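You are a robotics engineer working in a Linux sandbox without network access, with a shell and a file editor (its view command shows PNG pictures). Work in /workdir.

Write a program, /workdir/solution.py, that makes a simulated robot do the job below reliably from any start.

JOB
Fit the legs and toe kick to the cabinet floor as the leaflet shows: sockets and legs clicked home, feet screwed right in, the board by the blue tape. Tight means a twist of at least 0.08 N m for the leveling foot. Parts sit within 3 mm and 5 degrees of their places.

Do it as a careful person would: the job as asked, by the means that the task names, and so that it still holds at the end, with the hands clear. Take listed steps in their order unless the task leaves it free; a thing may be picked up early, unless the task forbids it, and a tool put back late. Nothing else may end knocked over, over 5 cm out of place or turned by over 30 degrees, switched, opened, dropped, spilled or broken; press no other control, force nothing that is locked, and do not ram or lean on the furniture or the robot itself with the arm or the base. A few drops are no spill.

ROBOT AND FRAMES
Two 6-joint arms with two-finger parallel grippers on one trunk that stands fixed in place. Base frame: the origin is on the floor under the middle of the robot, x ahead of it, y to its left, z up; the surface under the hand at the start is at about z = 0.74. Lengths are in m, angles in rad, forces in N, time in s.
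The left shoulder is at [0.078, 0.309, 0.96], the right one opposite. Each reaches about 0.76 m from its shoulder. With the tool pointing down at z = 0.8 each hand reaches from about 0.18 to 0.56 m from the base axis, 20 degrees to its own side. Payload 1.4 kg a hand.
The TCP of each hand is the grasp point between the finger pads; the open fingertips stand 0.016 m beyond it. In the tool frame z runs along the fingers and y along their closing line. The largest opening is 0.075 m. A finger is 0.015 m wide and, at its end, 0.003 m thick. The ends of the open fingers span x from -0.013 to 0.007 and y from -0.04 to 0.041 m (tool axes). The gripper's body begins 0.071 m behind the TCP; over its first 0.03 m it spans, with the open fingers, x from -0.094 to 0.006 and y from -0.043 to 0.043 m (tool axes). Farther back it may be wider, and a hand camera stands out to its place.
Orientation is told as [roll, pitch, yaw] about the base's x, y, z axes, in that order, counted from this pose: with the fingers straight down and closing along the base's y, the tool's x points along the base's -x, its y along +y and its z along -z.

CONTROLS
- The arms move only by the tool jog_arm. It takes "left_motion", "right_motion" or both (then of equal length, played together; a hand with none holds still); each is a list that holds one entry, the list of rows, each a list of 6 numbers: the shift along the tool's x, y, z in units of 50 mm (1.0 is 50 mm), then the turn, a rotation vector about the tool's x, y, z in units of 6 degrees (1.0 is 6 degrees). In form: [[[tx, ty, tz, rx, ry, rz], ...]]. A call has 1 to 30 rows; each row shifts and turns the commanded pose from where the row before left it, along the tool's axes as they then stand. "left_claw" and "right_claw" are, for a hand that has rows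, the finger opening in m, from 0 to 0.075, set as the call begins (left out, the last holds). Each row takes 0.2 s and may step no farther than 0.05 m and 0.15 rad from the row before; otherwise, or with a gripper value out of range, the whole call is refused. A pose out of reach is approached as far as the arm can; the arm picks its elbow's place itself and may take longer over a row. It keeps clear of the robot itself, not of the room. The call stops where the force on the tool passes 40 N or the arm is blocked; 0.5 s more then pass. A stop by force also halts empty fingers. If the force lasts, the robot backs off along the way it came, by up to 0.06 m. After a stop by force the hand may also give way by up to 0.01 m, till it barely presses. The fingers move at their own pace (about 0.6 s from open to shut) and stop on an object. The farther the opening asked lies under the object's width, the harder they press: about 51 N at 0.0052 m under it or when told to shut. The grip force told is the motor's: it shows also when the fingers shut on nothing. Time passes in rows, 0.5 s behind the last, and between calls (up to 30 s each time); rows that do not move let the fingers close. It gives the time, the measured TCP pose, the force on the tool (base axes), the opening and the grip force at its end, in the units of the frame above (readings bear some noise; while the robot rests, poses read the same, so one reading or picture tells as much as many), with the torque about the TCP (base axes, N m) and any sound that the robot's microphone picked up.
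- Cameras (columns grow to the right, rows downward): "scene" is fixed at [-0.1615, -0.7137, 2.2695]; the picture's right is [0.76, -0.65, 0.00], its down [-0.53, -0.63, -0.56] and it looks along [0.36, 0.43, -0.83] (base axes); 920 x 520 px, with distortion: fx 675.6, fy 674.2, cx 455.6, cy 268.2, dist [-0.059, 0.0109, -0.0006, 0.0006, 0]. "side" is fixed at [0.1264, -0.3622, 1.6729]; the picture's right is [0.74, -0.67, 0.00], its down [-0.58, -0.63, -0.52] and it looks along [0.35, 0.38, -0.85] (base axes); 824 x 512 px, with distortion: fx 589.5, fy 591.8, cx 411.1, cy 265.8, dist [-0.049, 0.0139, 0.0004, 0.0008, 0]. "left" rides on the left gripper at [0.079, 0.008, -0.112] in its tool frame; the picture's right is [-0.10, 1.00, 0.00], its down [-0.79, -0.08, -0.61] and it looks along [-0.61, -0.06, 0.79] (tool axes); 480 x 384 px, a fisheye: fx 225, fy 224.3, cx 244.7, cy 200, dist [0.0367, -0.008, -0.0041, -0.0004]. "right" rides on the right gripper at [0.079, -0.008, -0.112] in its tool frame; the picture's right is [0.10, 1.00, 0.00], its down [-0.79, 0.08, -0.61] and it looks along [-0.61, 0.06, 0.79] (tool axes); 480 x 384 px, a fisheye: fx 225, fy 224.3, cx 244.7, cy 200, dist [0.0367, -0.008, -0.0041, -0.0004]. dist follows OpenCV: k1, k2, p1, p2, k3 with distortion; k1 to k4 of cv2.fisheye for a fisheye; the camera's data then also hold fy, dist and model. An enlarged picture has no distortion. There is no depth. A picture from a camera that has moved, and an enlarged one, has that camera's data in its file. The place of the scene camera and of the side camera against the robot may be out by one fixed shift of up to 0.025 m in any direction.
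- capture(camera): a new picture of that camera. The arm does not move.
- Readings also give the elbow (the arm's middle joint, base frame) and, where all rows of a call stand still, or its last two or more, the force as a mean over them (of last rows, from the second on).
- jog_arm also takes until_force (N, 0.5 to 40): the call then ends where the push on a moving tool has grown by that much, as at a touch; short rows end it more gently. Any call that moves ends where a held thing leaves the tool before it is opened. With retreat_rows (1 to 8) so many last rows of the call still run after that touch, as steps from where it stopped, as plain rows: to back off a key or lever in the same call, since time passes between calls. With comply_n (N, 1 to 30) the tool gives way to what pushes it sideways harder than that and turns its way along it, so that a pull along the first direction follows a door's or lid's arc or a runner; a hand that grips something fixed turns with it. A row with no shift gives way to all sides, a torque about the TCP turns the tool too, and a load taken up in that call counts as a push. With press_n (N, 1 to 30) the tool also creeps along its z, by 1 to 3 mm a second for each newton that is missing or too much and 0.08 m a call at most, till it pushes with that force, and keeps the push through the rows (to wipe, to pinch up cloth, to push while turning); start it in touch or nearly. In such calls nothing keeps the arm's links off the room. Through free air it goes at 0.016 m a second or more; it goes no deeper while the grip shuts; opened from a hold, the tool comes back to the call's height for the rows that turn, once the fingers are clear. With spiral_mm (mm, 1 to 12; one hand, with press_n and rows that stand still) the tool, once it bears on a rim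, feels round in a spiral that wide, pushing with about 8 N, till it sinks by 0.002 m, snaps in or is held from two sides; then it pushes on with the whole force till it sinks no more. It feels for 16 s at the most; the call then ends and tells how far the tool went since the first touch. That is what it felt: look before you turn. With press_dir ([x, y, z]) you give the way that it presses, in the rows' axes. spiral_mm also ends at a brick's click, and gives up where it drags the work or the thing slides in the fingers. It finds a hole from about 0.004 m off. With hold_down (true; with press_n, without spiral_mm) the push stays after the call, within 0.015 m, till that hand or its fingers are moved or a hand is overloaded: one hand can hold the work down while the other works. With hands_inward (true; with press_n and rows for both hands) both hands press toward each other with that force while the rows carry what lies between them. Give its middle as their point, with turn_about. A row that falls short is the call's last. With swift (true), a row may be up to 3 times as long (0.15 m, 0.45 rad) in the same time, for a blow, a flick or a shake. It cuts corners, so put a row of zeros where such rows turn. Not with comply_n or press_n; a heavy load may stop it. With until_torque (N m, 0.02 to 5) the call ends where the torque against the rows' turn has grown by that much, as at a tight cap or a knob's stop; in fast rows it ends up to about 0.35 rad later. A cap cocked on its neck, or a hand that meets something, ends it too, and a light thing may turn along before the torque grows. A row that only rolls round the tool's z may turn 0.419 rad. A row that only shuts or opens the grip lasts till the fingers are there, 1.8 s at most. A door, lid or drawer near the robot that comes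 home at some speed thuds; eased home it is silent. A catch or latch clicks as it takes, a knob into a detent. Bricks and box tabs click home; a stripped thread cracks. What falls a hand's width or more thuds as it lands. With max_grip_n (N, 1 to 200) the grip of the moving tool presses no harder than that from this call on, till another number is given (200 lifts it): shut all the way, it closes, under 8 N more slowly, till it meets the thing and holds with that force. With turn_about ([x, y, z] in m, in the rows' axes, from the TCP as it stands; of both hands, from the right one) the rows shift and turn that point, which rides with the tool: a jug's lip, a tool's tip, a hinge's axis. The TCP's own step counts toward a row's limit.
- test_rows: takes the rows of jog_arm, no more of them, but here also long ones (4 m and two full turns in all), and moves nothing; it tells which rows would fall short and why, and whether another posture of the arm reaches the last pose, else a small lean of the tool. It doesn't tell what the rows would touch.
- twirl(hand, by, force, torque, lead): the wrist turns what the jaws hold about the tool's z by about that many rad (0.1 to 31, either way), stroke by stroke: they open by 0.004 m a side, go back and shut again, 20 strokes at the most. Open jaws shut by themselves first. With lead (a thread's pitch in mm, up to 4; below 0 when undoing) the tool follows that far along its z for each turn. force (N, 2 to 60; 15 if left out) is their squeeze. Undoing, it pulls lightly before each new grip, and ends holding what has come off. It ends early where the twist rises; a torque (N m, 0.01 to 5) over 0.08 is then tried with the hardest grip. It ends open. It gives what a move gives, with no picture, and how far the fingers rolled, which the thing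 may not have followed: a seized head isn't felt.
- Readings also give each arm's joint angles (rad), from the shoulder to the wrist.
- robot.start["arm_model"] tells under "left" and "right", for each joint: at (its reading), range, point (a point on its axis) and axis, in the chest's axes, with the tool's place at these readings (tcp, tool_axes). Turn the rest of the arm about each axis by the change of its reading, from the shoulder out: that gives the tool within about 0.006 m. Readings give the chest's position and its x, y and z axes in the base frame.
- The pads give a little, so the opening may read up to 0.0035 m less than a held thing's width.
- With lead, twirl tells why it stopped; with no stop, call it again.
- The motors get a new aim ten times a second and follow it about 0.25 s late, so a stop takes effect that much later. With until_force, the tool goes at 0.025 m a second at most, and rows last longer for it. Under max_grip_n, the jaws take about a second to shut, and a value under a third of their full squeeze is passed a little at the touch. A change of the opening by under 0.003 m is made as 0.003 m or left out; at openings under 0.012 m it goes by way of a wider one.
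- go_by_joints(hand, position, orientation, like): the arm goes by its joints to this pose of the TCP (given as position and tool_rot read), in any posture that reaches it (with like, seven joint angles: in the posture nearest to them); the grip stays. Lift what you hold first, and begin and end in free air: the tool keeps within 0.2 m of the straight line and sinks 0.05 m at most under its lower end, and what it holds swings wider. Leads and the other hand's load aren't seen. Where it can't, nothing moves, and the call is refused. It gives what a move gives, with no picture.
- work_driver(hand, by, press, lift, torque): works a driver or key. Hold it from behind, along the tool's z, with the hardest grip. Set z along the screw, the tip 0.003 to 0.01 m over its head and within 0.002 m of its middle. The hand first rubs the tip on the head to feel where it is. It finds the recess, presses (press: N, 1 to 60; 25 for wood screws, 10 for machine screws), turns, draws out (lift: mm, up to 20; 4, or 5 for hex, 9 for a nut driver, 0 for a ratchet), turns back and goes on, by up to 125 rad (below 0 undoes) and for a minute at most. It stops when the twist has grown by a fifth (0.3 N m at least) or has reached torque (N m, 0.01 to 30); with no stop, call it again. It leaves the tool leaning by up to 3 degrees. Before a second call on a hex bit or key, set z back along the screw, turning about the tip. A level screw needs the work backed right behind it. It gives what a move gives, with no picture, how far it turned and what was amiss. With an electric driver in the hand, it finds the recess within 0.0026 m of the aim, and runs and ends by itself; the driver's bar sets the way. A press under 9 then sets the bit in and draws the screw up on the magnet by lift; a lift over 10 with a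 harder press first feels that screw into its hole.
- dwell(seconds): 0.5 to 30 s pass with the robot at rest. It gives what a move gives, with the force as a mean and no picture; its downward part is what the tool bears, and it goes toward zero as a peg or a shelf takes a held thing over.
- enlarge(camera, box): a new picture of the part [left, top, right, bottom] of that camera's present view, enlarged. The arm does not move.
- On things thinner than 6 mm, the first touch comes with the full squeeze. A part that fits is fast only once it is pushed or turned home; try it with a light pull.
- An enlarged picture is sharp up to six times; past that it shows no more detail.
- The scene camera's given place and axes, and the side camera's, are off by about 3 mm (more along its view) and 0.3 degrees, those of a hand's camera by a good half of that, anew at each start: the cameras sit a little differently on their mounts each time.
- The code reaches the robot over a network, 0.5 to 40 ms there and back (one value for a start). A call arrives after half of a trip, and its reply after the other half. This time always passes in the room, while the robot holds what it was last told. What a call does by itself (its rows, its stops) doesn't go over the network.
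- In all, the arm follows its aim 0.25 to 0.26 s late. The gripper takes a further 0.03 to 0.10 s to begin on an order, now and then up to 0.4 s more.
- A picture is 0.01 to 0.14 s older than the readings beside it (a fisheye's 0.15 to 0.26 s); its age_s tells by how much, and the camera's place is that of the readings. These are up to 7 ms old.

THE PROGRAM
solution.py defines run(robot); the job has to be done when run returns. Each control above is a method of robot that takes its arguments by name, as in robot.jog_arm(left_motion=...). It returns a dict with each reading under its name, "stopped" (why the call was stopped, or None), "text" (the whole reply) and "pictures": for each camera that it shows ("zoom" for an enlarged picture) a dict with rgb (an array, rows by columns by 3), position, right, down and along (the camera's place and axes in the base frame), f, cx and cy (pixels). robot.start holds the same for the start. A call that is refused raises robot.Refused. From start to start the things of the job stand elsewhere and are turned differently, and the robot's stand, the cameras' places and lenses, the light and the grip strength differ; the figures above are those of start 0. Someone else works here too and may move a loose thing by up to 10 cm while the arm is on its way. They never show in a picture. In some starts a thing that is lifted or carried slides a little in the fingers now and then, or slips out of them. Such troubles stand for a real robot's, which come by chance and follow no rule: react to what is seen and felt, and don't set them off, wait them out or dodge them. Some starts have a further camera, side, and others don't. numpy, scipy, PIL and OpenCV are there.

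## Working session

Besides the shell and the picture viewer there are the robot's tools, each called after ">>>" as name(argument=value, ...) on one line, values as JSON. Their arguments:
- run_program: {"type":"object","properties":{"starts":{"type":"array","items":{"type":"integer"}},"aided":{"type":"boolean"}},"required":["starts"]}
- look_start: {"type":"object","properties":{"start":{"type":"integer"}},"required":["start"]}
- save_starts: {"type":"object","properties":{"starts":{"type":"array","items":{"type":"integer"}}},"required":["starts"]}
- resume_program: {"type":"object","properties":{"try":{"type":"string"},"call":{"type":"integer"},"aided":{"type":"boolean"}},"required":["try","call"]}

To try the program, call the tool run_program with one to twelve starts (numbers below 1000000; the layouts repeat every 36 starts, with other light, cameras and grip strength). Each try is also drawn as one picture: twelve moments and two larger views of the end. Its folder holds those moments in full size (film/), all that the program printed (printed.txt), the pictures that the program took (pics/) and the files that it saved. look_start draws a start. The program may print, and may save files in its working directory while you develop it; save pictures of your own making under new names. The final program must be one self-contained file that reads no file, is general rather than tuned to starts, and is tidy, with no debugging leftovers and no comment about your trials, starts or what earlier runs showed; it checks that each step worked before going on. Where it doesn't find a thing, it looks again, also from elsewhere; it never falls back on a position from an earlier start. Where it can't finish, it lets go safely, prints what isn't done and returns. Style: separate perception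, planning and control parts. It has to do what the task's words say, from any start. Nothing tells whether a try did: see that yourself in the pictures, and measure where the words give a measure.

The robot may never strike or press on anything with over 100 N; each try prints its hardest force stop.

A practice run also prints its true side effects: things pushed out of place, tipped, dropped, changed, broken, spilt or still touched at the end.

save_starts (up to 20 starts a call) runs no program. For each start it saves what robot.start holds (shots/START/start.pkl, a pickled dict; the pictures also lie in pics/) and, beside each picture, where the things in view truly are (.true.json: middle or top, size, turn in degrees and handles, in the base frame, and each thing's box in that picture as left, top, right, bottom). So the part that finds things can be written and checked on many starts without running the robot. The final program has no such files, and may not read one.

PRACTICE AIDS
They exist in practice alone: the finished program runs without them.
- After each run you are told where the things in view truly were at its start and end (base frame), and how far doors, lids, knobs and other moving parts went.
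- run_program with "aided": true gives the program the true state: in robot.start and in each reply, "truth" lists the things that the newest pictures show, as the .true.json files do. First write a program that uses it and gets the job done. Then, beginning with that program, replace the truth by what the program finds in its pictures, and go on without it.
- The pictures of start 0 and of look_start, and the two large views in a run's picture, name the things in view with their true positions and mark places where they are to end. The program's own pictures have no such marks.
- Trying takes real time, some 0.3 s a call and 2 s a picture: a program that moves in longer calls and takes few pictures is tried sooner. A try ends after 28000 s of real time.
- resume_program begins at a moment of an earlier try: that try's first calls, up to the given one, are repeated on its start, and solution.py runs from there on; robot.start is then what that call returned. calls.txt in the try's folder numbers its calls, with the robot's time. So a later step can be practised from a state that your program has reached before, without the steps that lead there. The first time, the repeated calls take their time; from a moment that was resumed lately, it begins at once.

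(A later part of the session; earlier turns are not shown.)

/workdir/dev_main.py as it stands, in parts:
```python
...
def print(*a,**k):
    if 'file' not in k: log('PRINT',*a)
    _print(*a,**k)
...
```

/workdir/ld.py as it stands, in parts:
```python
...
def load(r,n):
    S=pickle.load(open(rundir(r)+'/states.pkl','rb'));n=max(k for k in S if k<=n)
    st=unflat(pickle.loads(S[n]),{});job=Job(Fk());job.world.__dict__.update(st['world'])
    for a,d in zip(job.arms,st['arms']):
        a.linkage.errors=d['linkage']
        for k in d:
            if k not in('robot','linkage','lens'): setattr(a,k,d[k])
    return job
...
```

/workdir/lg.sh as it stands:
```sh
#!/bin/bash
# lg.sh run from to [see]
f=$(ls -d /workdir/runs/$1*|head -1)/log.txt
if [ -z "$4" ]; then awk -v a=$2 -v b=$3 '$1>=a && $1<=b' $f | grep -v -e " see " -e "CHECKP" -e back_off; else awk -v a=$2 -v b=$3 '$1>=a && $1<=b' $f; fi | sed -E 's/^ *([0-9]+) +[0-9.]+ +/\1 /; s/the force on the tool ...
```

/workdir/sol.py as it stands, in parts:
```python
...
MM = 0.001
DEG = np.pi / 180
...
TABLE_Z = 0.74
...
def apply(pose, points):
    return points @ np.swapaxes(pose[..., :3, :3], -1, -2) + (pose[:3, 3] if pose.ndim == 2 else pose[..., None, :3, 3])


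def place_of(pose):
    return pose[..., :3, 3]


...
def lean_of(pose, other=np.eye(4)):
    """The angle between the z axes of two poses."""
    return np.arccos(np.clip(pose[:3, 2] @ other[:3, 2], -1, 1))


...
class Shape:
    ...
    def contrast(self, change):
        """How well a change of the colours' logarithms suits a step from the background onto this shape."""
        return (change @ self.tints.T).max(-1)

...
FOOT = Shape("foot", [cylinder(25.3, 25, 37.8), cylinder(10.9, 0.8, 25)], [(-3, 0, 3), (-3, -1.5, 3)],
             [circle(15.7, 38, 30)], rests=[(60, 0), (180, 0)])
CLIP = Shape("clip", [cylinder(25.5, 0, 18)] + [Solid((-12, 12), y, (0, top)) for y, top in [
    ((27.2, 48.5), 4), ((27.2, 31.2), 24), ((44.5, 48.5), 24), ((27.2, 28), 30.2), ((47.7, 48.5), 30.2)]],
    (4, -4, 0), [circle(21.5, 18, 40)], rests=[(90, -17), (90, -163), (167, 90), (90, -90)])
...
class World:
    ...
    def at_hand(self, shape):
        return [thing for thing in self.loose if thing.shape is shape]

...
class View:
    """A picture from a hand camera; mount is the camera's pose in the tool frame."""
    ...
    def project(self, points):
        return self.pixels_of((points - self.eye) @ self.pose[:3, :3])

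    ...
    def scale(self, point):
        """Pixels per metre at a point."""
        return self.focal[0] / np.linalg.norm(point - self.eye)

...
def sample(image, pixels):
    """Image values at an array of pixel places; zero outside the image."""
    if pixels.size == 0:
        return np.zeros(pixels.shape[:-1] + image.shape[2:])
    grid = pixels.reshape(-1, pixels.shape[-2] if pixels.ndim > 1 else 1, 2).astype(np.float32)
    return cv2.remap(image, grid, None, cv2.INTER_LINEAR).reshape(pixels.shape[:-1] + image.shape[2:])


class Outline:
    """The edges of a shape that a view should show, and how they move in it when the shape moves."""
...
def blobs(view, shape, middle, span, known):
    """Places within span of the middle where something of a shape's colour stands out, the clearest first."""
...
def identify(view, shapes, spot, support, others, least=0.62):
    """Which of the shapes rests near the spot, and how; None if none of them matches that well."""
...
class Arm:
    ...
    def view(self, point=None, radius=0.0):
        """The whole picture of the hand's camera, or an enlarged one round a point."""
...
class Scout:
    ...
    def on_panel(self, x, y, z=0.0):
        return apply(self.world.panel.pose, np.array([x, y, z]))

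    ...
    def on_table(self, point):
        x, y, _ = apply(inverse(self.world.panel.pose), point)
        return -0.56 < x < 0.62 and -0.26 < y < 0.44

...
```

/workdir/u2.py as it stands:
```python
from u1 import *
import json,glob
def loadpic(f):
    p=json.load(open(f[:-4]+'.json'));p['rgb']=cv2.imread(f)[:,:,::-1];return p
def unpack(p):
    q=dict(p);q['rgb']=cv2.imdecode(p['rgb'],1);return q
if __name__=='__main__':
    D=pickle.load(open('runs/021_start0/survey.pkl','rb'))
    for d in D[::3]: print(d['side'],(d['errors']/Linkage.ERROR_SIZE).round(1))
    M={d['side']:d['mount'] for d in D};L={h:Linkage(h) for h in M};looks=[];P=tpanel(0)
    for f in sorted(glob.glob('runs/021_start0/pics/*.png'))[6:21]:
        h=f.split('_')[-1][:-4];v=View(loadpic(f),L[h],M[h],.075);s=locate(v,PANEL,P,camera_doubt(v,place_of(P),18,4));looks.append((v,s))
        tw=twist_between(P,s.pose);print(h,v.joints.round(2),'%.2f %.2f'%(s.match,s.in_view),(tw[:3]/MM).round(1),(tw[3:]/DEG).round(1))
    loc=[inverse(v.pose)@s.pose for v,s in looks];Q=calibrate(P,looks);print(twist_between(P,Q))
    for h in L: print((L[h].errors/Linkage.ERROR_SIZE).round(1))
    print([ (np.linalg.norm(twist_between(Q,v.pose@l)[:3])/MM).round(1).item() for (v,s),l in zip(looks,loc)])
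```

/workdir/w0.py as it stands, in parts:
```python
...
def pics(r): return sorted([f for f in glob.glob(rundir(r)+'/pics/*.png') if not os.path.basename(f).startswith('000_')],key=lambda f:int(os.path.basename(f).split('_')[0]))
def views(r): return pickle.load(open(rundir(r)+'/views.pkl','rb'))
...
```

```bash
cd /workdir; ./lg.sh 064_start220 0 110 1 | grep -v -e "see.*panel" -e CHECKP | grep -e clip -e find_ -e "@" | cut -c1-130 | head -50; cat w0.py | head -40; python w0.py 064_start220 "[171,187]" 2 400
```

```text
2 find_panel
38 find_board
41 find_board > [-16.6 190.8 -18.1][0.1 -0.0 6.2]
88 find_missing
from u2 import *
import os
SHAPES={s.name:s for s in (FITTED_CLIP,CLIP_RING,CLIP_CHANNEL,PANEL,SOCKET,LEG,FOOT,CLIP,BOARD,LEAFLET,RACK,ROBOT_BEAM,HAND,LINK)}
def rundir(r): return sorted(glob.glob('/workdir/runs/%s*'%r),key=len)[0]
def pics(r): return sorted([f for f in glob.glob(rundir(r)+'/pics/*.png') if not os.path.basename(f).startswith('000_')],key=lambda f:int(os.path.basename(f).split('_')[0]))
def views(r): return pickle.load(open(rundir(r)+'/views.pkl','rb'))
def remake(r,d):
    L=Linkage(d['side']);L.errors=d['errors'];v=View(loadpic(pics(r)[d['pic']-1]),L,d['mount'],d['width'])
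    if 'cam' in d: v.pose=d['cam']
    return v,SHAPES[d['shape']],[Thing(SHAPES[n],p) for n,p in d['others']]
def show(r,ks,n=3,name='a',size=400):
    V=views(r);ims=[]
    for k in ks:
        ds=[d for d in V if d['pic']==k]
        if ds:
            X=[(remake(r,d),d) for d in ds];v=X[0][0][0];im=draw(v,[(x[1],d['pose'],x[2]) for x,d in X],size/v.size[1])
        else: im=cv2.imread(pics(r)[k-1]);im=cv2.resize(im,None,fx=size/im.shape[0],fy=size/im.shape[0],interpolation=cv2.INTER_AREA)
        cv2.putText(im,str(k),(5,20),0,.7,(0,0,255),2);ims.append(im)
    sheet(ims,n,name)
if __name__=='__main__':
    import sys;show(sys.argv[1],eval(sys.argv[2]),*map(eval,sys.argv[3:4]),size=int(sys.argv[4]) if len(sys.argv)>4 else 400)
```

View /workdir/v/a.png

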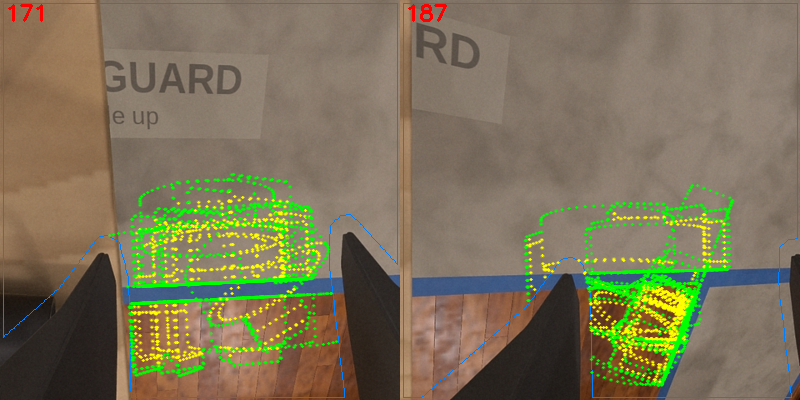

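```bash
cd /workdir; sed -n '/^def colour_mask/,$p;/^def blobs/,$p' src/b_see.py | uniq | head -230
```

```text
def blobs(view, shape, middle, span, known):
    """Places within span of the middle where something of a shape's colour stands out, the clearest first."""
    cell, height = 4 * MM, TABLE_Z + 22 * MM
    xs, ys = (np.arange(centre - span, centre + span, cell) for centre in middle[:2])
    cells = np.stack(np.broadcast_arrays(xs[None], ys[:, None], height), -1).reshape(-1, 3)
    tinted, weight = from_above(view, view.log @ shape.tints.mean(0), xs, ys, height)
    for thing in known:
        weight *= np.isinf(view.meets(cells, thing, 4 * MM)).reshape(weight.shape)

    def mean(size):
        return cv2.GaussianBlur(tinted * weight, (0, 0), size / cell) / (cv2.GaussianBlur(weight, (0, 0), size / cell) + 0.05)

    response = (mean(13 * MM) - mean(45 * MM)) * cv2.GaussianBlur(weight, (0, 0), 8 * MM / cell)
    rows, columns = np.nonzero((response > 0.2) & (response == cv2.dilate(response, np.ones((9, 9)))))
    order = np.argsort(-response[rows, columns])
    return [np.array([xs[column], ys[row], height]) for row, column in zip(rows[order], columns[order])]

def identify(view, shapes, spot, support, others, least=0.62):
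    """Which of the shapes rests near the spot, and how; None if none of them matches that well."""
    found, aim_doubt = [], camera_doubt(view, spot, 3, 0.6)
    for shape, rest in [(shape, rest) for shape in shapes for rest in shape.rests]:
        tilt = lean_of(rest)
        count = 1 if shape.round and abs(np.sin(tilt)) < 0.1 else 8
        guesses = [shape.resting(spot, support, rest, k * (1 if shape is LEG else 2) * np.pi / count) for k in range(count)]
        doubts = [aim_doubt + doubt((spread, spread, 1), (1.5, 1.5, 18)) for spread in ((12, 4) if count == 1 else (12,))]
        trials = [(*search({view: others}, shape, guess, unsure, count=300 + 600 // count), guess)
                  for guess, unsure in itertools.product(guesses, doubts)]
        for pose, score, guess in sorted(trials, key=lambda trial: -trial[1])[:2]:
            if score > 0.3:
                guess = moved(guess, twist_between(guess, pose) * [1, 1, 0, 0, 0, 1])
                sighting = refine({view: others}, shape, pose, guess, aim_doubt + doubt((6, 6, 1), (2, 2, 10)))
                likely = 0.15 * (tilt == 0 and shape.round) - 0.1 * (tilt > 3)
                if sighting.match > 0.5 and has_colour(view, shape, sighting.pose, others):
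                    found.append((sighting.match + 0.5 * sighting.detail + likely, sighting, shape))
    _, sighting, shape = max(found, key=lambda item: item[0], default=(0, None, None))
    return Thing(shape, sighting.pose, shape is not LEG) if found and sighting.good(max(least, 1.42 - sighting.in_view), 0.55) else None

def identify_askew(view, shapes, spot, support, others, least=0.75):
    """The like for a part that leans on something, in any attitude at all."""
    found, aim_doubt = [], camera_doubt(view, spot, 3, 0.6)
    for shape in shapes:
        guesses = [shape.resting(spot, support, turn("y", tilt * DEG) @ turn("z", spin * DEG), yaw * DEG)
                   for tilt in range(15, 180, 30) for yaw in np.linspace(0, 360, 3 + int(9 * np.sin(tilt * DEG)), endpoint=False)
                   for spin in range(0, 360, 360 if shape.round else 45)]
        trials = [search({view: others}, shape, guess, aim_doubt + doubt((10, 10, 3), 12), count=250) for guess in guesses]
        for pose, _ in sorted(trials, key=lambda trial: -trial[1])[:12]:
            sighting = locate({view: others}, shape, pose, doubt(4, 8))
            if sighting.good(least, 0.6) and has_colour(view, shape, sighting.pose, others):
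                found.append((sighting.match + sighting.detail, Thing(shape, sighting.pose, shape is not LEG)))
    return max(found, key=lambda item: item[0], default=(0, None))[1]

def has_colour(view, shape, pose, others):
    """Whether the inside of a shape's outline has that shape's colour, nearly all the way round."""
    outline = Outline(view, shape, pose, others)
    if np.count_nonzero(outline.border) < 10:
        return False
    pixels, across = outline.pixels[outline.border], outline.normals[outline.border] * 2 * MM * view.scale(place_of(pose))
    change = sample(view.log, pixels - across) - sample(view.log, pixels + across)
    least, usual = np.percentile(shape.contrast(change), [25, 50])
    brighter, on_wood = np.median(change.mean(1)), np.median(change[:, 2] - change[:, 0]) > 0.15
    if shape is FOOT:
        return least > (0.45 if on_wood else 0.25) and usual < 3 and (-0.3 if on_wood else -0.75) < brighter < 0.6
    return least > 0.28 and usual > 0.45 and (shape is CLIP or brighter < -0.22)

def tell_ends(view, leg, others):
    """Settle which way round a leg is, if the view shows whether one of its ends is open."""
    upper = apply(inverse(leg.pose), view.eye)[2] > 40 * MM
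    end = (leg.pose if upper else leg.pose @ LEG_FLIPPED) @ shift(0, 0, 80 * MM)
    bore = apply(end, np.vstack([circle(radius, 0, 12)[:, :3] for radius in (3, 6, 8.5)]))
    rim = apply(end, circle(13.3, 0, 24)[:, :3])
    if unit(view.eye - place_of(end)) @ end[:3, 2] > 0.25 and view.shows(np.vstack([bore, rim]), others).mean() > 0.9:
        grey = view.log.mean(2)
        depth = np.median(sample(grey, view.project(rim))) - np.percentile(sample(grey, view.project(bore)), 30)
        if depth > 0.3 or abs(depth) < 0.12:
            leg.pose = leg.pose if upper == (depth > 0.3) else leg.pose @ LEG_FLIPPED
            leg.ends_known = True

def find_channel(view, home, others):
    """The pose of a fitted clip that may be turned any way from its home; None if its channel is hidden."""
    look, trials = {view: [*others, Thing(CLIP_RING, home)]}, []

    def unsure(pose):
        return pivot_doubt(pose[:3, :3] @ CLIP_CHANNEL.middle, 1.0, (0.3, 0.3, 8))

    for guess in home @ turn("z", np.arange(0, 360, 20) * DEG):
        pose, score = search(look, CLIP_CHANNEL, guess, unsure(guess), rounds=5, count=160)
        trials.append(((score - 0.3) * np.count_nonzero(Outline(view, CLIP_CHANNEL, pose, look[view]).border), pose))
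    likely = [home] + [pose for _, pose in sorted(trials, key=lambda trial: -trial[0])[:3]]
    best = max((refine(look, CLIP_CHANNEL, pose, pose, unsure(pose)) for pose in likely),
               key=lambda sighting: (sighting.match + sighting.detail) * min(sighting.in_view, 0.5) ** 0.3)
    if not best.good(0.45, 0.3):
        return None
    guess = home @ turn("z", yaw_of(inverse(home) @ best.pose))
    whole = locate({view: others}, FITTED_CLIP, guess, pivot_doubt(guess[:3, :3] @ CLIP.middle, (1.2, 1.2, 0.6), (0.3, 0.3, 4)))
    return whole.pose if whole.good(0.5, 0.05) else guess

def calibrate(panel_pose, looks):
    """Fit the arms' errors and the panel's pose to (view, sighting of the panel) pairs; returns that pose."""
    linkages = list(dict.fromkeys(view.linkage for view, _ in looks))
    seen = []
    for view, sighting in looks:
        lever = carried(place_of(sighting.pose) - place_of(view.linkage.true_pose(view.joints)))
        play = lever @ view.linkage.jacobian(view.joints) * 0.15 * DEG
        weight = inverse(np.linalg.cholesky(sighting.covariance + play @ play.T + doubt(0.5, 0.05)))
        seen.append((view, inverse(view.pose) @ sighting.pose, weight))

    def panel_at(values):
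        return shift(values[0], values[1], 0) @ level(panel_pose, PANEL_Z) @ turn("z", values[2])

    def misses(values):
        for linkage, errors in zip(linkages, values[3:].reshape(len(linkages), -1)):
            linkage.errors = errors * Linkage.ERROR_SIZE
        usual = [place_of(linkage.true_pose(Linkage.USUAL) - linkage.forward(Linkage.USUAL)) / (5 * MM) for linkage in linkages]
        return np.concatenate([values[3:]] + usual + [
            weight @ twist_between(panel_at(values), view.linkage.camera_pose(view.joints, view.mount) @ local)
            for view, local, weight in seen])

    start = np.concatenate([np.zeros(3)] + [linkage.errors / Linkage.ERROR_SIZE for linkage in linkages])
    best = least_squares(misses, start, loss="cauchy", f_scale=3.0, x_scale="jac", max_nfev=25).x
    misses(best)
    for (view, sighting), (_, local, _) in zip(looks, seen):
        view.update_pose()
        sighting.pose = view.pose @ local
    return panel_at(best)

def find_strips(panel, sockets, feet):
    """The poses of the two strips beside the panel: one along the line that most sockets stand on, the other under some feet."""
    spots = [apply(inverse(panel.pose), thing.middle)[:2] for thing in sockets if lean_of(thing.pose) < 0.1]
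    most, strips = 0, []
    for first, second in itertools.permutations([spot for spot in spots if abs(spot[0]) < 0.3], 2):
        along = unit(second - first)
        votes = sum(abs((spot - first) @ [along[1], -along[0]]) < 4 * MM for spot in spots)
        if along[1] > np.cos(9 * DEG) and votes > most:
            middle = first + along * (25 * MM - first[1])
            strip = level(panel.pose @ shift(*middle) @ turn("z", -np.arcsin(along[0])), TABLE_Z)
            spans = [span for foot in feet if abs((span := apply(inverse(strip), foot.middle)[0]) - STRIP_SPAN) < 9 * MM]
            most, strips = votes, [strip, strip @ shift(np.mean([STRIP_SPAN, *spans, *spans]))]
    return strips
```

```bash
cd /workdir; sed -n '/^class World/,$p' src/*.py | sed -n '1,95p'; ./lg.sh 064_start220 60 110 1 | cut -c1-100 | head -30; grep -E "^(6[0-9]|[7-9][0-9]|10[0-9]) " runs/064_start220/calls.txt | awk '{printf "%s:%s ",$1,$4}'; grep -n "clip@" runs/064_start220/log.txt | head -3
```

```text
class World:
    """What the robot believes to be where."""

    def __init__(self):
        self.panel = None
        self.panel_origin = None  # where it lay at first
        self.loose = []
        self.fitted = {}  # (shape, hole) -> Thing; the board has no hole
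        self.last_seen = None  # where a part that has gone astray was last seen
        self.let_downs = []  # spots at which a closer look did not bear a part out
        self.turned = dict.fromkeys(HOLES, 0.0)  # how far each foot has been turned
        self.tight = set()  # the holes whose feet are tight
        self.screwed = set()  # those at which, besides, any clip stands right
        self.fixtures = [Thing(ROBOT_BEAM, np.eye(4))]
        self.ground = TABLE_Z + 0.09  # the hands stay over this height until the table has been looked over

    def things(self, without=()):
        every = self.fixtures + self.loose + list(self.fitted.values()) + ([self.panel] if self.panel else [])
        return [thing for thing in every if thing not in without]

    @contextmanager
    def hands_over(self, height):
        """Keep the hands that far over the table, on which things may stand unknown."""
        ground, self.ground = self.ground, max(self.ground, TABLE_Z + height)
        try:
            yield
        finally:
            self.ground = ground

    def lose(self, thing):
        """Strike a thing off, to be looked for again."""
        self.loose = [other for other in self.loose if other is not thing]
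        self.last_seen = thing.middle

    def misleading(self, spot):
        """Whether something at a spot has more than once been taken for a part."""
        return sum(np.linalg.norm(spot - other) < 25 * MM for other in self.let_downs) > 1

    def unfit(self, shape, hole):
        """Note that a part is not home, though it should still be at its place."""
        self.loose.append(self.fitted.pop((shape, hole)))

    def at_hand(self, shape):
        return [thing for thing in self.loose if thing.shape is shape]

    def missing(self, shape):
        """How many parts of a shape are not accounted for."""
        return len(PLACES[shape]) - sum(thing.shape is shape for thing in self.things())

    def home(self, shape, hole):
        """The pose in which a part is to end."""
        x, y = np.array(HOLES[hole]) * MM if hole else (0.0, HOLES[CLIP_HOLES[0]][1] * MM + CHANNEL)
        return self.panel.pose @ shift(x, y, HOME_HEIGHT[shape])

    def move_panel(self, pose):
        for thing in self.fitted.values():
            thing.pose = pose @ inverse(self.panel.pose) @ thing.pose
        self.panel.pose = pose

    def support(self, spot):
        """Height of the surface under a spot."""
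        local = apply(inverse(level(self.panel.pose, PANEL_Z)), np.r_[spot[:2], PANEL_Z])
        return PANEL_Z if PANEL.distance(local) < 1e-6 else TABLE_Z


# The hand in its tool frame, in millimetres: a finger's outline as x, z and thickness, and the body.
FINGER = np.array([(-6, 16, 3), (7, 16, 3), (7, -10, 8), (-28, -10, 8), (-50, -35, 19), (7, -50, 26), (-70, -47, 26),
                   (-95, -55, 26), (-95, -72, 26), (7, -72, 26)]) * MM
HAND_BODY = Solid((-95, 9), (-50, 50), (-125, -66))
FINGER_BALLS = np.array([(-4.5, 14.5, 1.5), (5.5, 14.5, 1.5), (4.5, 5, 2.5), (-12, 5, 2.5), (3.5, -7, 3.5), (-21, -7, 3.5),
                         (1, -20, 6), (-14, -20, 6), (-29, -20, 6), (-3, -36, 10), (-21, -36, 10), (-38, -36, 10),
                         (-5, -55, 12), (-27, -55, 12), (-50, -55, 12), (-70, -58, 11), (-87, -62, 8)]) * MM
BODY_BALLS = np.array([(x, y, -78, 14) for x in (-6, -31, -56, -81) for y in (-31, 0, 31)] + [
    (-44, 0, -110, 34), (-44, 0, -140, 34), (-44, 0, -170, 42), (-84, 0, -101, 16), (10, 0, -126, 12), (35, 0, -126, 12),
    (60, 0, -126, 12), (88, 4, -123, 16), (88, -4, -123, 16)]) * MM
HAND = Shape("hand", [HAND_BODY, Solid((-40, 9), (-18, 18), (-66, 16)), Solid((-85, 105), (-30, 30), (-170, -100))], spacing=99)
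LINK = Shape("link", [Solid((-42, 42), (-42, 42), (-42, 42))], spacing=99)
WIDEST = 0.075
FINGERTIP = np.array([0, 0, 16]) * MM
SHUT_TIPS = np.array(list(itertools.product((-6, 7), (-3, 3), (16,)))) * MM


def hand_balls(opening):
    """Rows of x, y, z and radius that fill out the hand."""
    x, z, radius = FINGER_BALLS.T
    return np.vstack([np.c_[x, side * (opening / 2 + radius), z, radius] for side in (-1, 1)] + [BODY_BALLS])


class Linkage:
    """An arm's geometry, and how its true joints and camera differ from those that are read."""

    SHOULDER_Z, SHOULDER_OUT, UPPER, LOWER, BEND, WRIST = 0.96, 0.02, 0.264, 0.25224, 0.24017, 0.0741
    TOOL = np.array([0.0439, 0.0, 0.1663])
    LOW = np.array([-2.583, -1.536, BEND + 0.12, -1.536, 0.035, -2.059])
    HIGH = np.array([3.019, 2.059, 2.97, 1.536, 3.107, 2.059])
88 find_missing
60:enlarge 61:jog_arm 62:jog_arm 63:capture 64:enlarge 65:enlarge 66:enlarge 67:enlarge 68:enlarge 69:enlarge 70:enlarge 71:enlarge 72:enlarge 73:enlarge 74:enlarge 75:enlarge 76:enlarge 77:enlarge 78:enlarge 79:enlarge 80:enlarge 81:jog_arm 82:capture 83:enlarge 84:enlarge 85:enlarge 86:enlarge 87:enlarge 88:enlarge 89:jog_arm 90:jog_arm 91:capture 92:enlarge 93:enlarge 94:enlarge 95:enlarge 96:enlarge 97:enlarge 98:jog_arm 99:capture 100:enlarge 101:enlarge 102:enlarge 103:enlarge 104:enlarge 105:enlarge 106:enlarge 107:enlarge 108:jog_arm 109:jog_arm 18: 161  248.7 clip@[589.4 -216.6 753.0]/1 True
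19: 161  248.7 clip@[399.2 634.1 769.0]/51 True
131: 277  395.1 take left clip@[399.2 634.1 769.0]/51 c3.3 lean11 al50 final
```

```bash
cd /workdir; python - <<'E'
from w0 import *
P=pics('064_start220')
for i,p in enumerate(P[:135]):
    b=os.path.basename(p)
    if 'zoom' not in b and i>24: print(i+1,b,end='; ')
E
python w0.py 064_start220 "[38,39,40,41,42,43,44,45]" 4 330
```

```text
35 075_left.png; 37 080_right.png; 55 101_right.png; 62 112_left.png; 69 121_left.png; 78 133_right.png; 84 141_right.png; 89 149_left.png; 99 161_left.png; 104 167_left.png; 114 179_left.png; 121 188_left.png; 127 200_left.png; 129 203_left.png; 131 215_left.png; 
```

View /workdir/v/a.png

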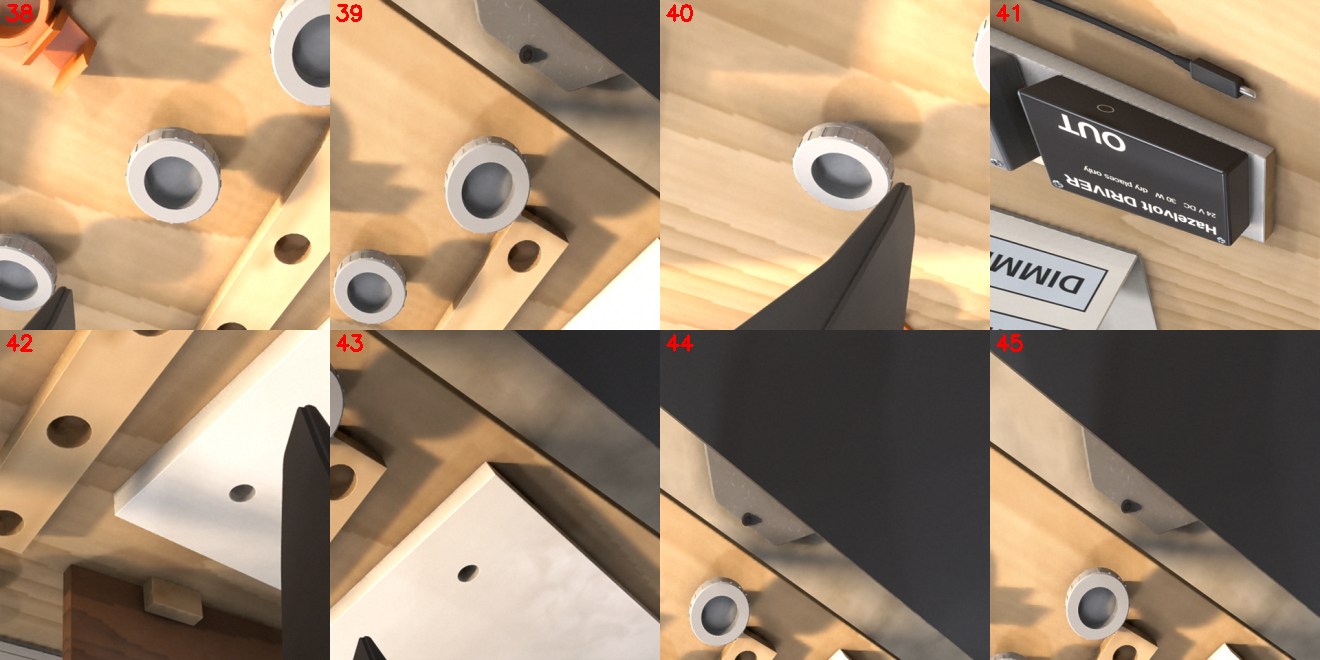

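```bash
cd /workdir; python w0.py 064_start220 "[37,50,51,52,53,54,55,60]" 4 330; grep -n "tints\|def contrast" -B1 -A3 src/a_base.py | head -50; sed -n '/^class Outline/,/^def locate_board/p' src/b_see.py | head -150
```

```text
197-
198:    def __init__(self, name, solids, tints=(0, 0, 0), marks=(), spacing=3.0, flat=False, rests=(), grain=0.35):
199-        self.name, self.solids, self.flat, self.grain = name, solids, flat, grain * MM
200:        self.tints, self.spacing = np.array(tints, np.float32, ndmin=2), spacing
201-        self.rests = [turn("y", tilt * DEG) @ turn("z", spin * DEG) for tilt, spin in [(0, 0), *rests]]
202-        self.edges = np.vstack(list(marks) + ([] if flat else [solid.edges(spacing) for solid in solids]))
203-        self.corners = np.vstack([solid.corners() for solid in solids])
--
215-
216:    def contrast(self, change):
217-        """How well a change of the colours' logarithms suits a step from the background onto this shape."""
218:        return (change @ self.tints.T).max(-1)
219-
220-    def resting(self, spot, support, rest, yaw=0.0):
221-        """The pose in which it rests in that attitude on a level support, with its middle over the spot."""
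--
243-    (4, -4, 0), [circle(21.5, 18, 40)], rests=[(90, -17), (90, -163), (167, 90), (90, -90)])
244:FITTED_TINTS = [*CLIP.tints, (3, 0, -1.5)]  # a fitted clip may be seen against the board
245-FITTED_CLIP = Shape("clip", CLIP.solids, FITTED_TINTS, [circle(21.5, 18, 40)])
246-CLIP_RING, CLIP_CHANNEL = Shape("ring", CLIP.solids[:1], FITTED_TINTS), Shape("channel", CLIP.solids[1:], FITTED_TINTS)
247-BOARD = Shape("board", [Solid((-205, 205), (-6, 6), (0, 88))], (6, -9.6, 3.6), spacing=6, grain=0.7, marks=[
class Outline:
    """The edges of a shape that a view should show, and how they move in it when the shape moves."""

    def __init__(self, view, shape, pose, others=()):
        eye = apply(inverse(pose), view.eye)
        edges = np.vstack([shape.edges] + [self._flanks(solid, eye, shape.spacing) for solid in shape.solids if solid.round])
        rays = edges[:, :3] - eye
        if shape.flat:
            side = edges[:, 2] * (np.cross(edges[:, 3:], UP) * rays).sum(1) * view.focal[0] / (rays ** 2).sum(1)
            seen = (edges[:, 2] == 0) | (side > 3)  # a lower edge shows where the side over it is some pixels wide
        else:
            seen = shape.entry(eye, rays, 0.3 * MM) > 1
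        seen &= np.linalg.norm(np.cross(edges[:, 3:], unit(rays)), axis=1) > 0.2
        self.expected = np.count_nonzero(seen)
        seen &= view.shows(apply(pose, edges[:, :3]), others, shape.tints)
        edges, rays = edges[seen], rays[seen]
        across = np.cross(edges[:, 3:], UP) if shape.flat else unit(np.cross(edges[:, 3:], rays))
        if shape.flat:
            self.border = np.ones(len(edges), bool)
        else:
            ahead, behind = (np.isfinite(shape.entry(eye, rays + side * 1.2 * MM * across)) for side in (1, -1))
            self.border = ahead != behind
            across[ahead & ~behind] *= -1
        face = apply(pose, PANEL_FACE if shape is PANEL else PANEL_FACE[:0])
        self.face_hues = sample(view.log, view.project(face[view.shows(face, others)])) @ BLUENESS
        self.view, self.shape = view, shape
        self.points, self.tangents, self.across = edges[:, :3], edges[:, 3:], across
        self.move_to(pose)

    @staticmethod
    def _flanks(solid, eye, spacing):
        """The two lines along which the sight grazes a cylinder."""
        radius, (bottom, top) = solid.half[0] / MM, (solid.middle[2] + np.array([-1, 1]) * solid.half[2]) / MM
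        spread = np.arccos(min(1.0, solid.half[0] / (np.hypot(*eye[:2]) + 1e-9)))
        feet = [radius * np.array([np.cos(a), np.sin(a)]) for a in np.arctan2(eye[1], eye[0]) + np.array([-spread, spread])]
        return np.vstack([line((*foot, bottom), (*foot, top), spacing) for foot in feet])[:None if spread > 0.2 else 0]

    def move_to(self, pose):
        """Project the edges anew; flow tells how their pixels follow a twist about the shape's middle."""
        points, rotation = apply(pose, self.points), pose[:3, :3]
        self.pixels = self.view.project(points)
        slope = np.stack([self.view.project(points + 1e-5 * axis) - self.pixels for axis in np.eye(3)], -1) / 1e-5
        tangents = unit(np.einsum("nij,nj->ni", slope, self.tangents @ rotation.T))
        self.normals = tangents[:, ::-1] * [1, -1]
        self.normals *= np.sign(np.einsum("ni,nij,nj->n", self.normals, slope, self.across @ rotation.T))[:, None]
        levers = points - apply(pose, self.shape.middle)
        self.flow = np.concatenate([slope, np.cross(levers[:, None], slope)], -1)
        self.normal_flow = np.einsum("ni,nij->nj", self.normals, self.flow)
        self.scale = self.view.scale(apply(pose, self.shape.middle))

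    @cached_property
    def tinted(self):
        return self.view.log @ self.shape.tints.T

    def contrasts(self, twists):
        """The mean contrast along the border after each twist, taken over a width that suits their spread."""
        used, view = np.flatnonzero(self.border), self.view
        used = used[::1 + len(used) // 160]
        reaches = np.maximum(np.array([1.3, self.shape.spacing * (4.8 if self.shape.flat else 1.6)]) * MM * self.scale, [1.5, 2.0])
        reach = np.clip(0.7 * np.sqrt(np.mean((twists @ self.normal_flow[used].T) ** 2)), *reaches)
        image = np.atleast_3d(cv2.blur(self.tinted, (2 * int(0.7 * reach) + 1,) * 2))
        pixels = self.pixels[used] + (twists @ self.flow[used].reshape(-1, 6).T).reshape(len(twists), -1, 2)
        inner, outer = pixels - reach * self.normals[used], pixels + reach * self.normals[used]
        contrast = np.tanh(1.3 * (sample(image, inner) - sample(image, outer)).max(-1))
        return (contrast * sample(view.open, inner) * sample(view.open, outer)).mean(1)


def outlines_in(looks, shape, pose):
    """A shape's outline in each view that shows enough of it. Looks are views, each with the things that may hide it there."""
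    outlines = (Outline(view, shape, pose, others) for view, others in looks.items())
    return [outline for outline in outlines if np.count_nonzero(outline.border) >= 10]


@dataclass
class Sighting:
    pose: np.ndarray
    covariance: np.ndarray
    match: float  # share of the edges in view, or of the border alone, that the picture bears out
    detail: float  # that share of all those edges
    in_view: float  # share of the edges that nothing hides

    def good(self, match=0.55, in_view=0.25):
        return self.match >= match and self.in_view >= in_view


def doubt(millimetres, degrees, frame=np.eye(4)):
    """Covariance of a twist from its standard deviations along and about a frame's axes."""
    axes = np.kron(np.eye(2), frame[:3, :3])
    sizes = np.r_[np.broadcast_to(millimetres, 3) * MM, np.broadcast_to(degrees, 3) * DEG]
    return axes @ np.diag(sizes ** 2) @ axes.T


def search(looks, shape, pose, covariance, rounds=7, count=500):
    """Coarse pose: draw poses round the guess and close in on those whose border has the most contrast."""
    outlines, random = outlines_in(looks, shape, pose), np.random.default_rng(0)
    information, spread, total, best = inverse(covariance), 2.0 * covariance, np.zeros(6), 0.0
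    for _ in range(rounds if outlines else 0):
        twists = random.standard_normal((count, 6)) @ np.linalg.cholesky(spread).T
        twists[0] = 0
        scores = np.mean([outline.contrasts(twists) for outline in outlines], 0)
        order = np.argsort(0.004 * np.einsum("ni,ij,nj->n", twists + total, information, twists + total) - scores)
        elite = twists[order[:count // 16]]
        step, best = elite[:len(elite) // 3].mean(0), scores[order[0]]
        spread = 1.3 * (elite - step).T @ (elite - step) / len(elite) + 0.04 * spread
        pose, total = moved(pose, step, apply(pose, shape.middle)), total + step
        for outline in outlines:
            outline.move_to(pose)
    return pose, float(best)


def find_edges(outline, reach):
    """Offset along each normal to the best edge within reach, and how clear that edge is."""
    steps = np.arange(-reach - 3, reach + 3.01, 0.5)
    colours = sample(outline.view.rgb, outline.pixels[:, None] + steps[:, None] * outline.normals[:, None]) + 10
    light = colours ** 1.6
    slope = np.linalg.norm(gaussian_filter1d(light, 1.6, axis=1, order=1), axis=2)
    change = gaussian_filter1d(np.log(colours), 1.6, axis=1, order=1) * 5
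    contrast = np.where(outline.border[:, None], outline.shape.contrast(-change), 1.2 * np.linalg.norm(change, axis=2))
    peaks = np.zeros(slope.shape, bool)
    peaks[:, 1:-1] = (slope[:, 1:-1] >= slope[:, :-2]) & (slope[:, 1:-1] > slope[:, 2:])
    if len(outline.face_hues) > 5:  # the panel's top edges have its white behind them, and not the wood that lies beside it
        white = np.log(colours) @ BLUENESS > np.percentile(outline.face_hues, 80) - 0.19
        peaks &= np.roll(white, 5, axis=1) | (outline.points[:, 2:] < 0)
    merit = peaks * (np.abs(steps) <= reach) * np.clip(contrast, 0, 0.8) * (1 - 0.5 * (steps / reach) ** 2)
    rows, best = np.arange(len(merit)), np.clip(merit.argmax(1), 1, len(steps) - 2)
    before, at, after = (slope[rows, best + k] for k in (-1, 0, 1))
    offsets = steps[best] + 0.25 * np.clip((before - after) / np.minimum(before - 2 * at + after, -1e-6), -1, 1)
    return offsets, np.clip((merit[rows, best] - 0.08) / 0.2, 0, 1)


def refine(looks, shape, pose, guess, covariance):
    """Exact pose: fit the shape's edges to those of the pictures, starting near them."""
    information, centred = inverse(covariance), shift(*shape.middle)

    def edges(outline, width):
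        """For each point: its offset from the picture's edge and its flow, both in grains; its clearness, its weight and its kind."""
        grain = max(0.6, shape.grain * outline.scale)
        offsets, clear = find_edges(outline, round(2 * width * grain) + 1)
        trust = clear * np.where(outline.border, 1, 0.6) / (1 + clear.sum() / (40 if shape.flat else 12))  # neighbouring points err alike
        return offsets / grain, outline.normal_flow / grain, clear, trust, outline.points[:, 2] == 0 if shape.flat else outline.border

    for width in (4.0, 2.5, 1.6, 1.0, 1.0):
        outlines = outlines_in(looks, shape, pose)
        if not outlines:
            return Sighting(guess, covariance, 0.0, 0.0, 0.0)
        offsets, flow, clear, trust, plain = map(np.concatenate, zip(*(edges(outline, width) for outline in outlines)))
        strayed, twist = twist_between(guess @ centred, pose @ centred), np.zeros(6)
        for _ in range(4):
            weights = trust / (1 + ((offsets - flow @ twist) / width) ** 2) ** 2
            normal = flow.T @ (flow * weights[:, None]) + information
```

View /workdir/v/a.png

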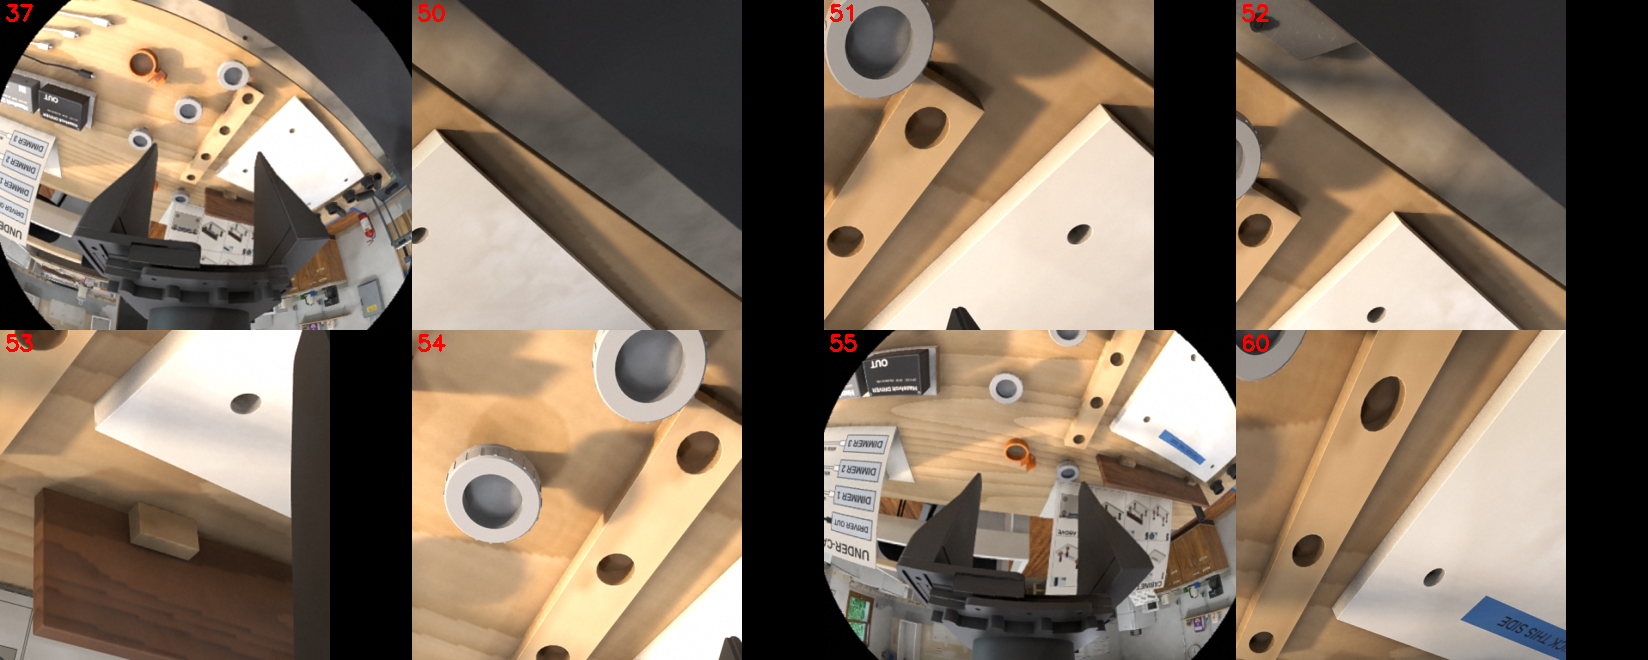

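```bash
cd /workdir; cat > q4.py <<'E'
from ld import *
np.set_printoptions(precision=3,suppress=True,linewidth=200)
r='064_start220';job=load(r,161);W=job.world;a=job.arms[1]
P=pics(r)
def V(k):
    v=View(loadpic(P[k-1]),a.linkage,MOUNT,.075);return v
MOUNT=[d['mount'] for d in views(r) if d['side']=='right'][0]
v=V(37);spot=job.scout.on_panel(.35,-.04)
feet=W.at_hand(FOOT)
S=blobs(v,CLIP,spot,.25,feet);print(np.array(S),[job.scout.on_table(s) for s in S])
true=np.array([.302,-.287,.762])
for k in range(46,55):
    z=V(k);print(k,z.project(true),z.size)
E
python q4.py; python w0.py 064_start220 "[46,47,48,49]" 4 330
```

```text
[[ 0.302 -0.274  0.762]
 [ 0.546 -0.026  0.762]
 [ 0.21   0.066  0.762]
 [ 0.21  -0.05   0.762]
 [ 0.286 -0.062  0.762]
 [ 0.546  0.074  0.762]
 [ 0.206 -0.166  0.762]
 [ 0.33  -0.146  0.762]] [np.True_, np.True_, np.True_, np.True_, np.True_, np.True_, np.True_, np.True_]
46 [-406.847 -171.125] [480 480]
47 [538.736 333.323] [480 480]
48 [176.512 311.078] [480 480]
49 [251.594 279.124] [480 480]
50 [-595.718   70.469] [480 480]
51 [-367.03     8.222] [480 480]
52 [-381.379  193.928] [480 480]
53 [-437.788 -749.634] [480 480]
54 [-113.117   -4.187] [480 480]
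```

View /workdir/v/a.png

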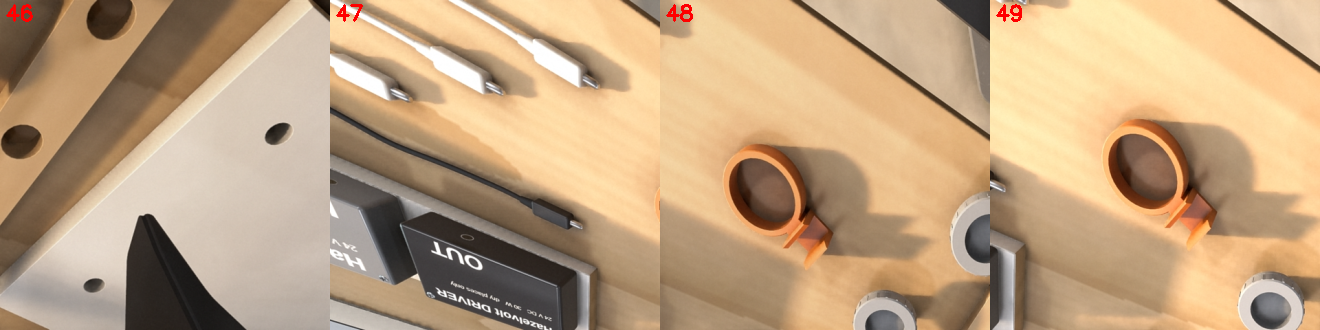

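```bash
cd /workdir; cat >> q4.py <<'E'
import sol
hc=sol.has_colour
def h2(view,shape,pose,others):
    outline = Outline(view, shape, pose, others)
    pixels, across = outline.pixels[outline.border], outline.normals[outline.border] * 2 * MM * view.scale(place_of(pose))
    change = sample(view.log, pixels - across) - sample(view.log, pixels + across)
    print('  colour',np.percentile(shape.contrast(change),[25,50]),np.median(change,0),np.median(sample(view.rgb,pixels-across),0),np.median(sample(view.rgb,pixels+across),0),hc(view,shape,pose,others))
    return hc(view,shape,pose,others)
sol.has_colour=h2
rf=sol.refine
def r2(*a):
    s=rf(*a);print(' refine %.2f %.2f %.2f'%(s.match,s.detail,s.in_view),apply(s.pose,CLIP.middle),lean_of(s.pose)/DEG);return s
sol.refine=r2
for k,seed in((49,S[0]),):
    z=V(k);t=sol.identify(z,[CLIP],seed,TABLE_Z,feet);print(t and t.middle)
E
python q4.py | tail -12; sed -n '/^class View/,/^class World/p' src/a_base.py src/b_see.py | head -75; grep -n "^CLIP = " -A3 src/a_base.py; ls /workdir/*.py | xargs -n1 basename | tr '\n' ' ' | cut -c1-1500
```

```text
 refine 0.56 0.56 1.00 [ 0.299 -0.302  0.756] 0.6413751804066522
  colour [0.003 0.24 ] [ 0.066 -0.003 -0.154] [239.544 139.523  73.194] [215.969 153.104  96.84 ] False
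 refine 0.59 0.59 1.00 [ 0.299 -0.302  0.756] 0.6669796506073135
  colour [-0.011  0.238] [ 0.066 -0.005 -0.154] [239.971 139.117  72.439] [215.734 153.453  96.547] False
 refine 0.14 0.14 1.00 [ 0.274 -0.255  0.765] 90.0927983705729
 refine 0.25 0.25 1.00 [ 0.3   -0.301  0.765] 89.99679559624025
 refine 0.10 0.10 1.00 [ 0.305 -0.276  0.765] 89.56529576239171
 refine 0.26 0.26 1.00 [ 0.268 -0.257  0.748] 167.3218370739721
 refine 0.13 0.12 1.00 [ 0.303 -0.279  0.749] 167.04822231652471
 refine 0.31 0.31 1.00 [ 0.309 -0.273  0.789] 92.76166576341757
 refine 0.25 0.25 1.00 [ 0.291 -0.294  0.788] 89.69300614222719
None
class View:
    """A picture from a hand camera; mount is the camera's pose in the tool frame."""

    def __init__(self, picture, linkage, mount, opening):
        self.linkage, self.mount = linkage, mount
        self.joints = linkage.backward(picture_pose(picture) @ inverse(mount))
        self.rgb = np.asarray(picture["rgb"], np.float32)
        self.log = np.log(self.rgb + 10)
        self.focal = np.array([picture["f"], picture.get("fy") or picture["f"]])
        self.centre = np.array([picture["cx"], picture["cy"]])
        self.fisheye = picture["dist"] if picture.get("model") == "fisheye" else None
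        self.size = np.array(self.rgb.shape[1::-1])
        self.update_pose()
        self.open = self._open_pixels(opening)

    def update_pose(self):
        self.pose = self.linkage.camera_pose(self.joints, self.mount)

    @property
    def eye(self):
        return place_of(self.pose)

    def _bent(self, angle):
        return angle * np.polyval([*self.fisheye[::-1], 1.0], angle ** 2)

    def pixels_of(self, local):
        if self.fisheye is None:
            return self.centre + self.focal * local[..., :2] / np.maximum(local[..., 2:], 1e-3)
        off_axis = np.hypot(local[..., 0], local[..., 1]) + 1e-12
        angle = np.minimum(np.arctan2(off_axis, local[..., 2]), 1.5)
        return self.centre + self.focal * local[..., :2] * (self._bent(angle) / off_axis)[..., None]

    def project(self, points):
        return self.pixels_of((points - self.eye) @ self.pose[:3, :3])

    def on_plane(self, pixels, height):
        """Where the rays of these pixels meet a level plane."""
        flat = (np.asarray(pixels, float) - self.centre) / self.focal
        if self.fisheye is not None:
            angles = np.linspace(0, 1.5, 150)
            flat = unit(flat) * np.tan(np.interp(np.linalg.norm(flat, axis=-1, keepdims=True), self._bent(angles), angles))
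        rays = np.concatenate([flat, np.ones_like(flat[..., :1])], -1) @ self.pose[:3, :3].T
        return self.eye + rays * (height - self.eye[2]) / np.minimum(rays[..., 2:], -1e-3)

    def scale(self, point):
        """Pixels per metre at a point."""
        return self.focal[0] / np.linalg.norm(point - self.eye)

    def fill(self, mask, pixels, value):
        hull = cv2.convexHull(np.clip(pixels, -4000, 4000).round().astype(np.int32))
        cv2.fillConvexPoly(mask, hull, value)

    def _open_pixels(self, opening):
        """Mask of the pixels that show neither the robot's hand nor the rim of the lens."""
        mask = np.zeros(self.rgb.shape[:2], np.uint8)
        mask[3:-3, 3:-3] = 1
        if self.fisheye is not None:
            mask &= cv2.circle(np.zeros_like(mask), tuple(int(c) for c in self.centre), int(1.1 * self.focal[0]), 1, -1)
        bodies = [HAND_BODY.corners()]
        for side, outline in itertools.product((-1, 1), (FINGER[:4], FINGER[2:6], FINGER[4:])):
            x, z, thickness = outline.T
            bodies.append(np.vstack([np.c_[x, side * (opening / 2 + out), z] for out in (0 * x, thickness)]))
        for corners in bodies:
            padded = (corners[:, None] + 2.5 * MM * np.vstack([np.eye(3), -np.eye(3)])).reshape(-1, 3)
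            spans = (corners[:, None] + corners[None]).reshape(-1, 3) / 2
            self.fill(mask, self.pixels_of(apply(inverse(self.mount), np.vstack([padded, spans]))), 0)
        return mask.astype(np.float32)

    def meets(self, points, thing, margin):
        """The multiple of the way to each point at which the sight meets a thing, swollen by the margin."""
        rays, entries = points - self.eye, np.full(len(points), np.inf)
        near = np.linalg.norm(np.cross(unit(rays), thing.middle - self.eye), axis=1) < thing.shape.radius + 2 * margin
        if near.any():
            entries[near] = thing.shape.entry(apply(inverse(thing.pose), self.eye), rays[near] @ thing.pose[:3, :3], -margin)
        return entries
241:CLIP = Shape("clip", [cylinder(25.5, 0, 18)] + [Solid((-12, 12), y, (0, top)) for y, top in [
242-    ((27.2, 48.5), 4), ((27.2, 31.2), 24), ((44.5, 48.5), 24), ((27.2, 28), 30.2), ((47.7, 48.5), 30.2)]],
243-    (4, -4, 0), [circle(21.5, 18, 40)], rests=[(90, -17), (90, -163), (167, 90), (90, -90)])
244-FITTED_TINTS = [*CLIP.tints, (3, 0, -1.5)]  # a fitted clip may be seen against the board
b1.py b2.py b3.py b4.py b5.py c1.py c2.py c3.py c4.py c5.py c6.py dev_1.py dev_2.py dev_b.py dev_c.py dev_f.py dev_head.py dev_k.py dev_lean.py dev_main.py dev_r.py dev_s.py dev_survey.py dev_t.py dev_x.py dev_y.py devcam.py devexp.py devkin.py devlib.py e1.py e2.py ed.py h1.py h10.py h2.py h3.py h4.py h5.py h6.py h7.py h8.py h9.py i1.py i2.py j1.py j2.py j3.py j4.py j5.py j6.py j7.py j8.py j9.py k1.py k2.py k3.py k4.py k5.py k6.py ld.py lib_truth.py m18.py mock.py mont.py q1.py q2.py q3.py q4.py show_truth.py sol.py sol_old.py solution.py t1.py t2.py t3.py t4.py t5.py t6.py t7.py t8.py t9.py u1.py u2.py u3.py u4.py u5.py u6.py u7.py u8.py u9.py w0.py w1.py w2.py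 w3.py w4.py w5.py w6.py w7.py x1.py x10.py x11.py x12.py x13.py x14.py x15.py x16.py x17.py x18.py x19.py x2.py x20.py x21.py x22.py x23.py x24.py x25.py x26.py x27.py x28.py x29.py x3.py x30.py x31.py x32.py x33.py x34.py x35.py x4.py x40.py x41.py x42.py x43.py x44.py x45.py x46.py x47.py x5.py x6.py x7.py x8.py x9.py y1.py y2.py z1.py z2.py z3.py z4.py z5.py 
```

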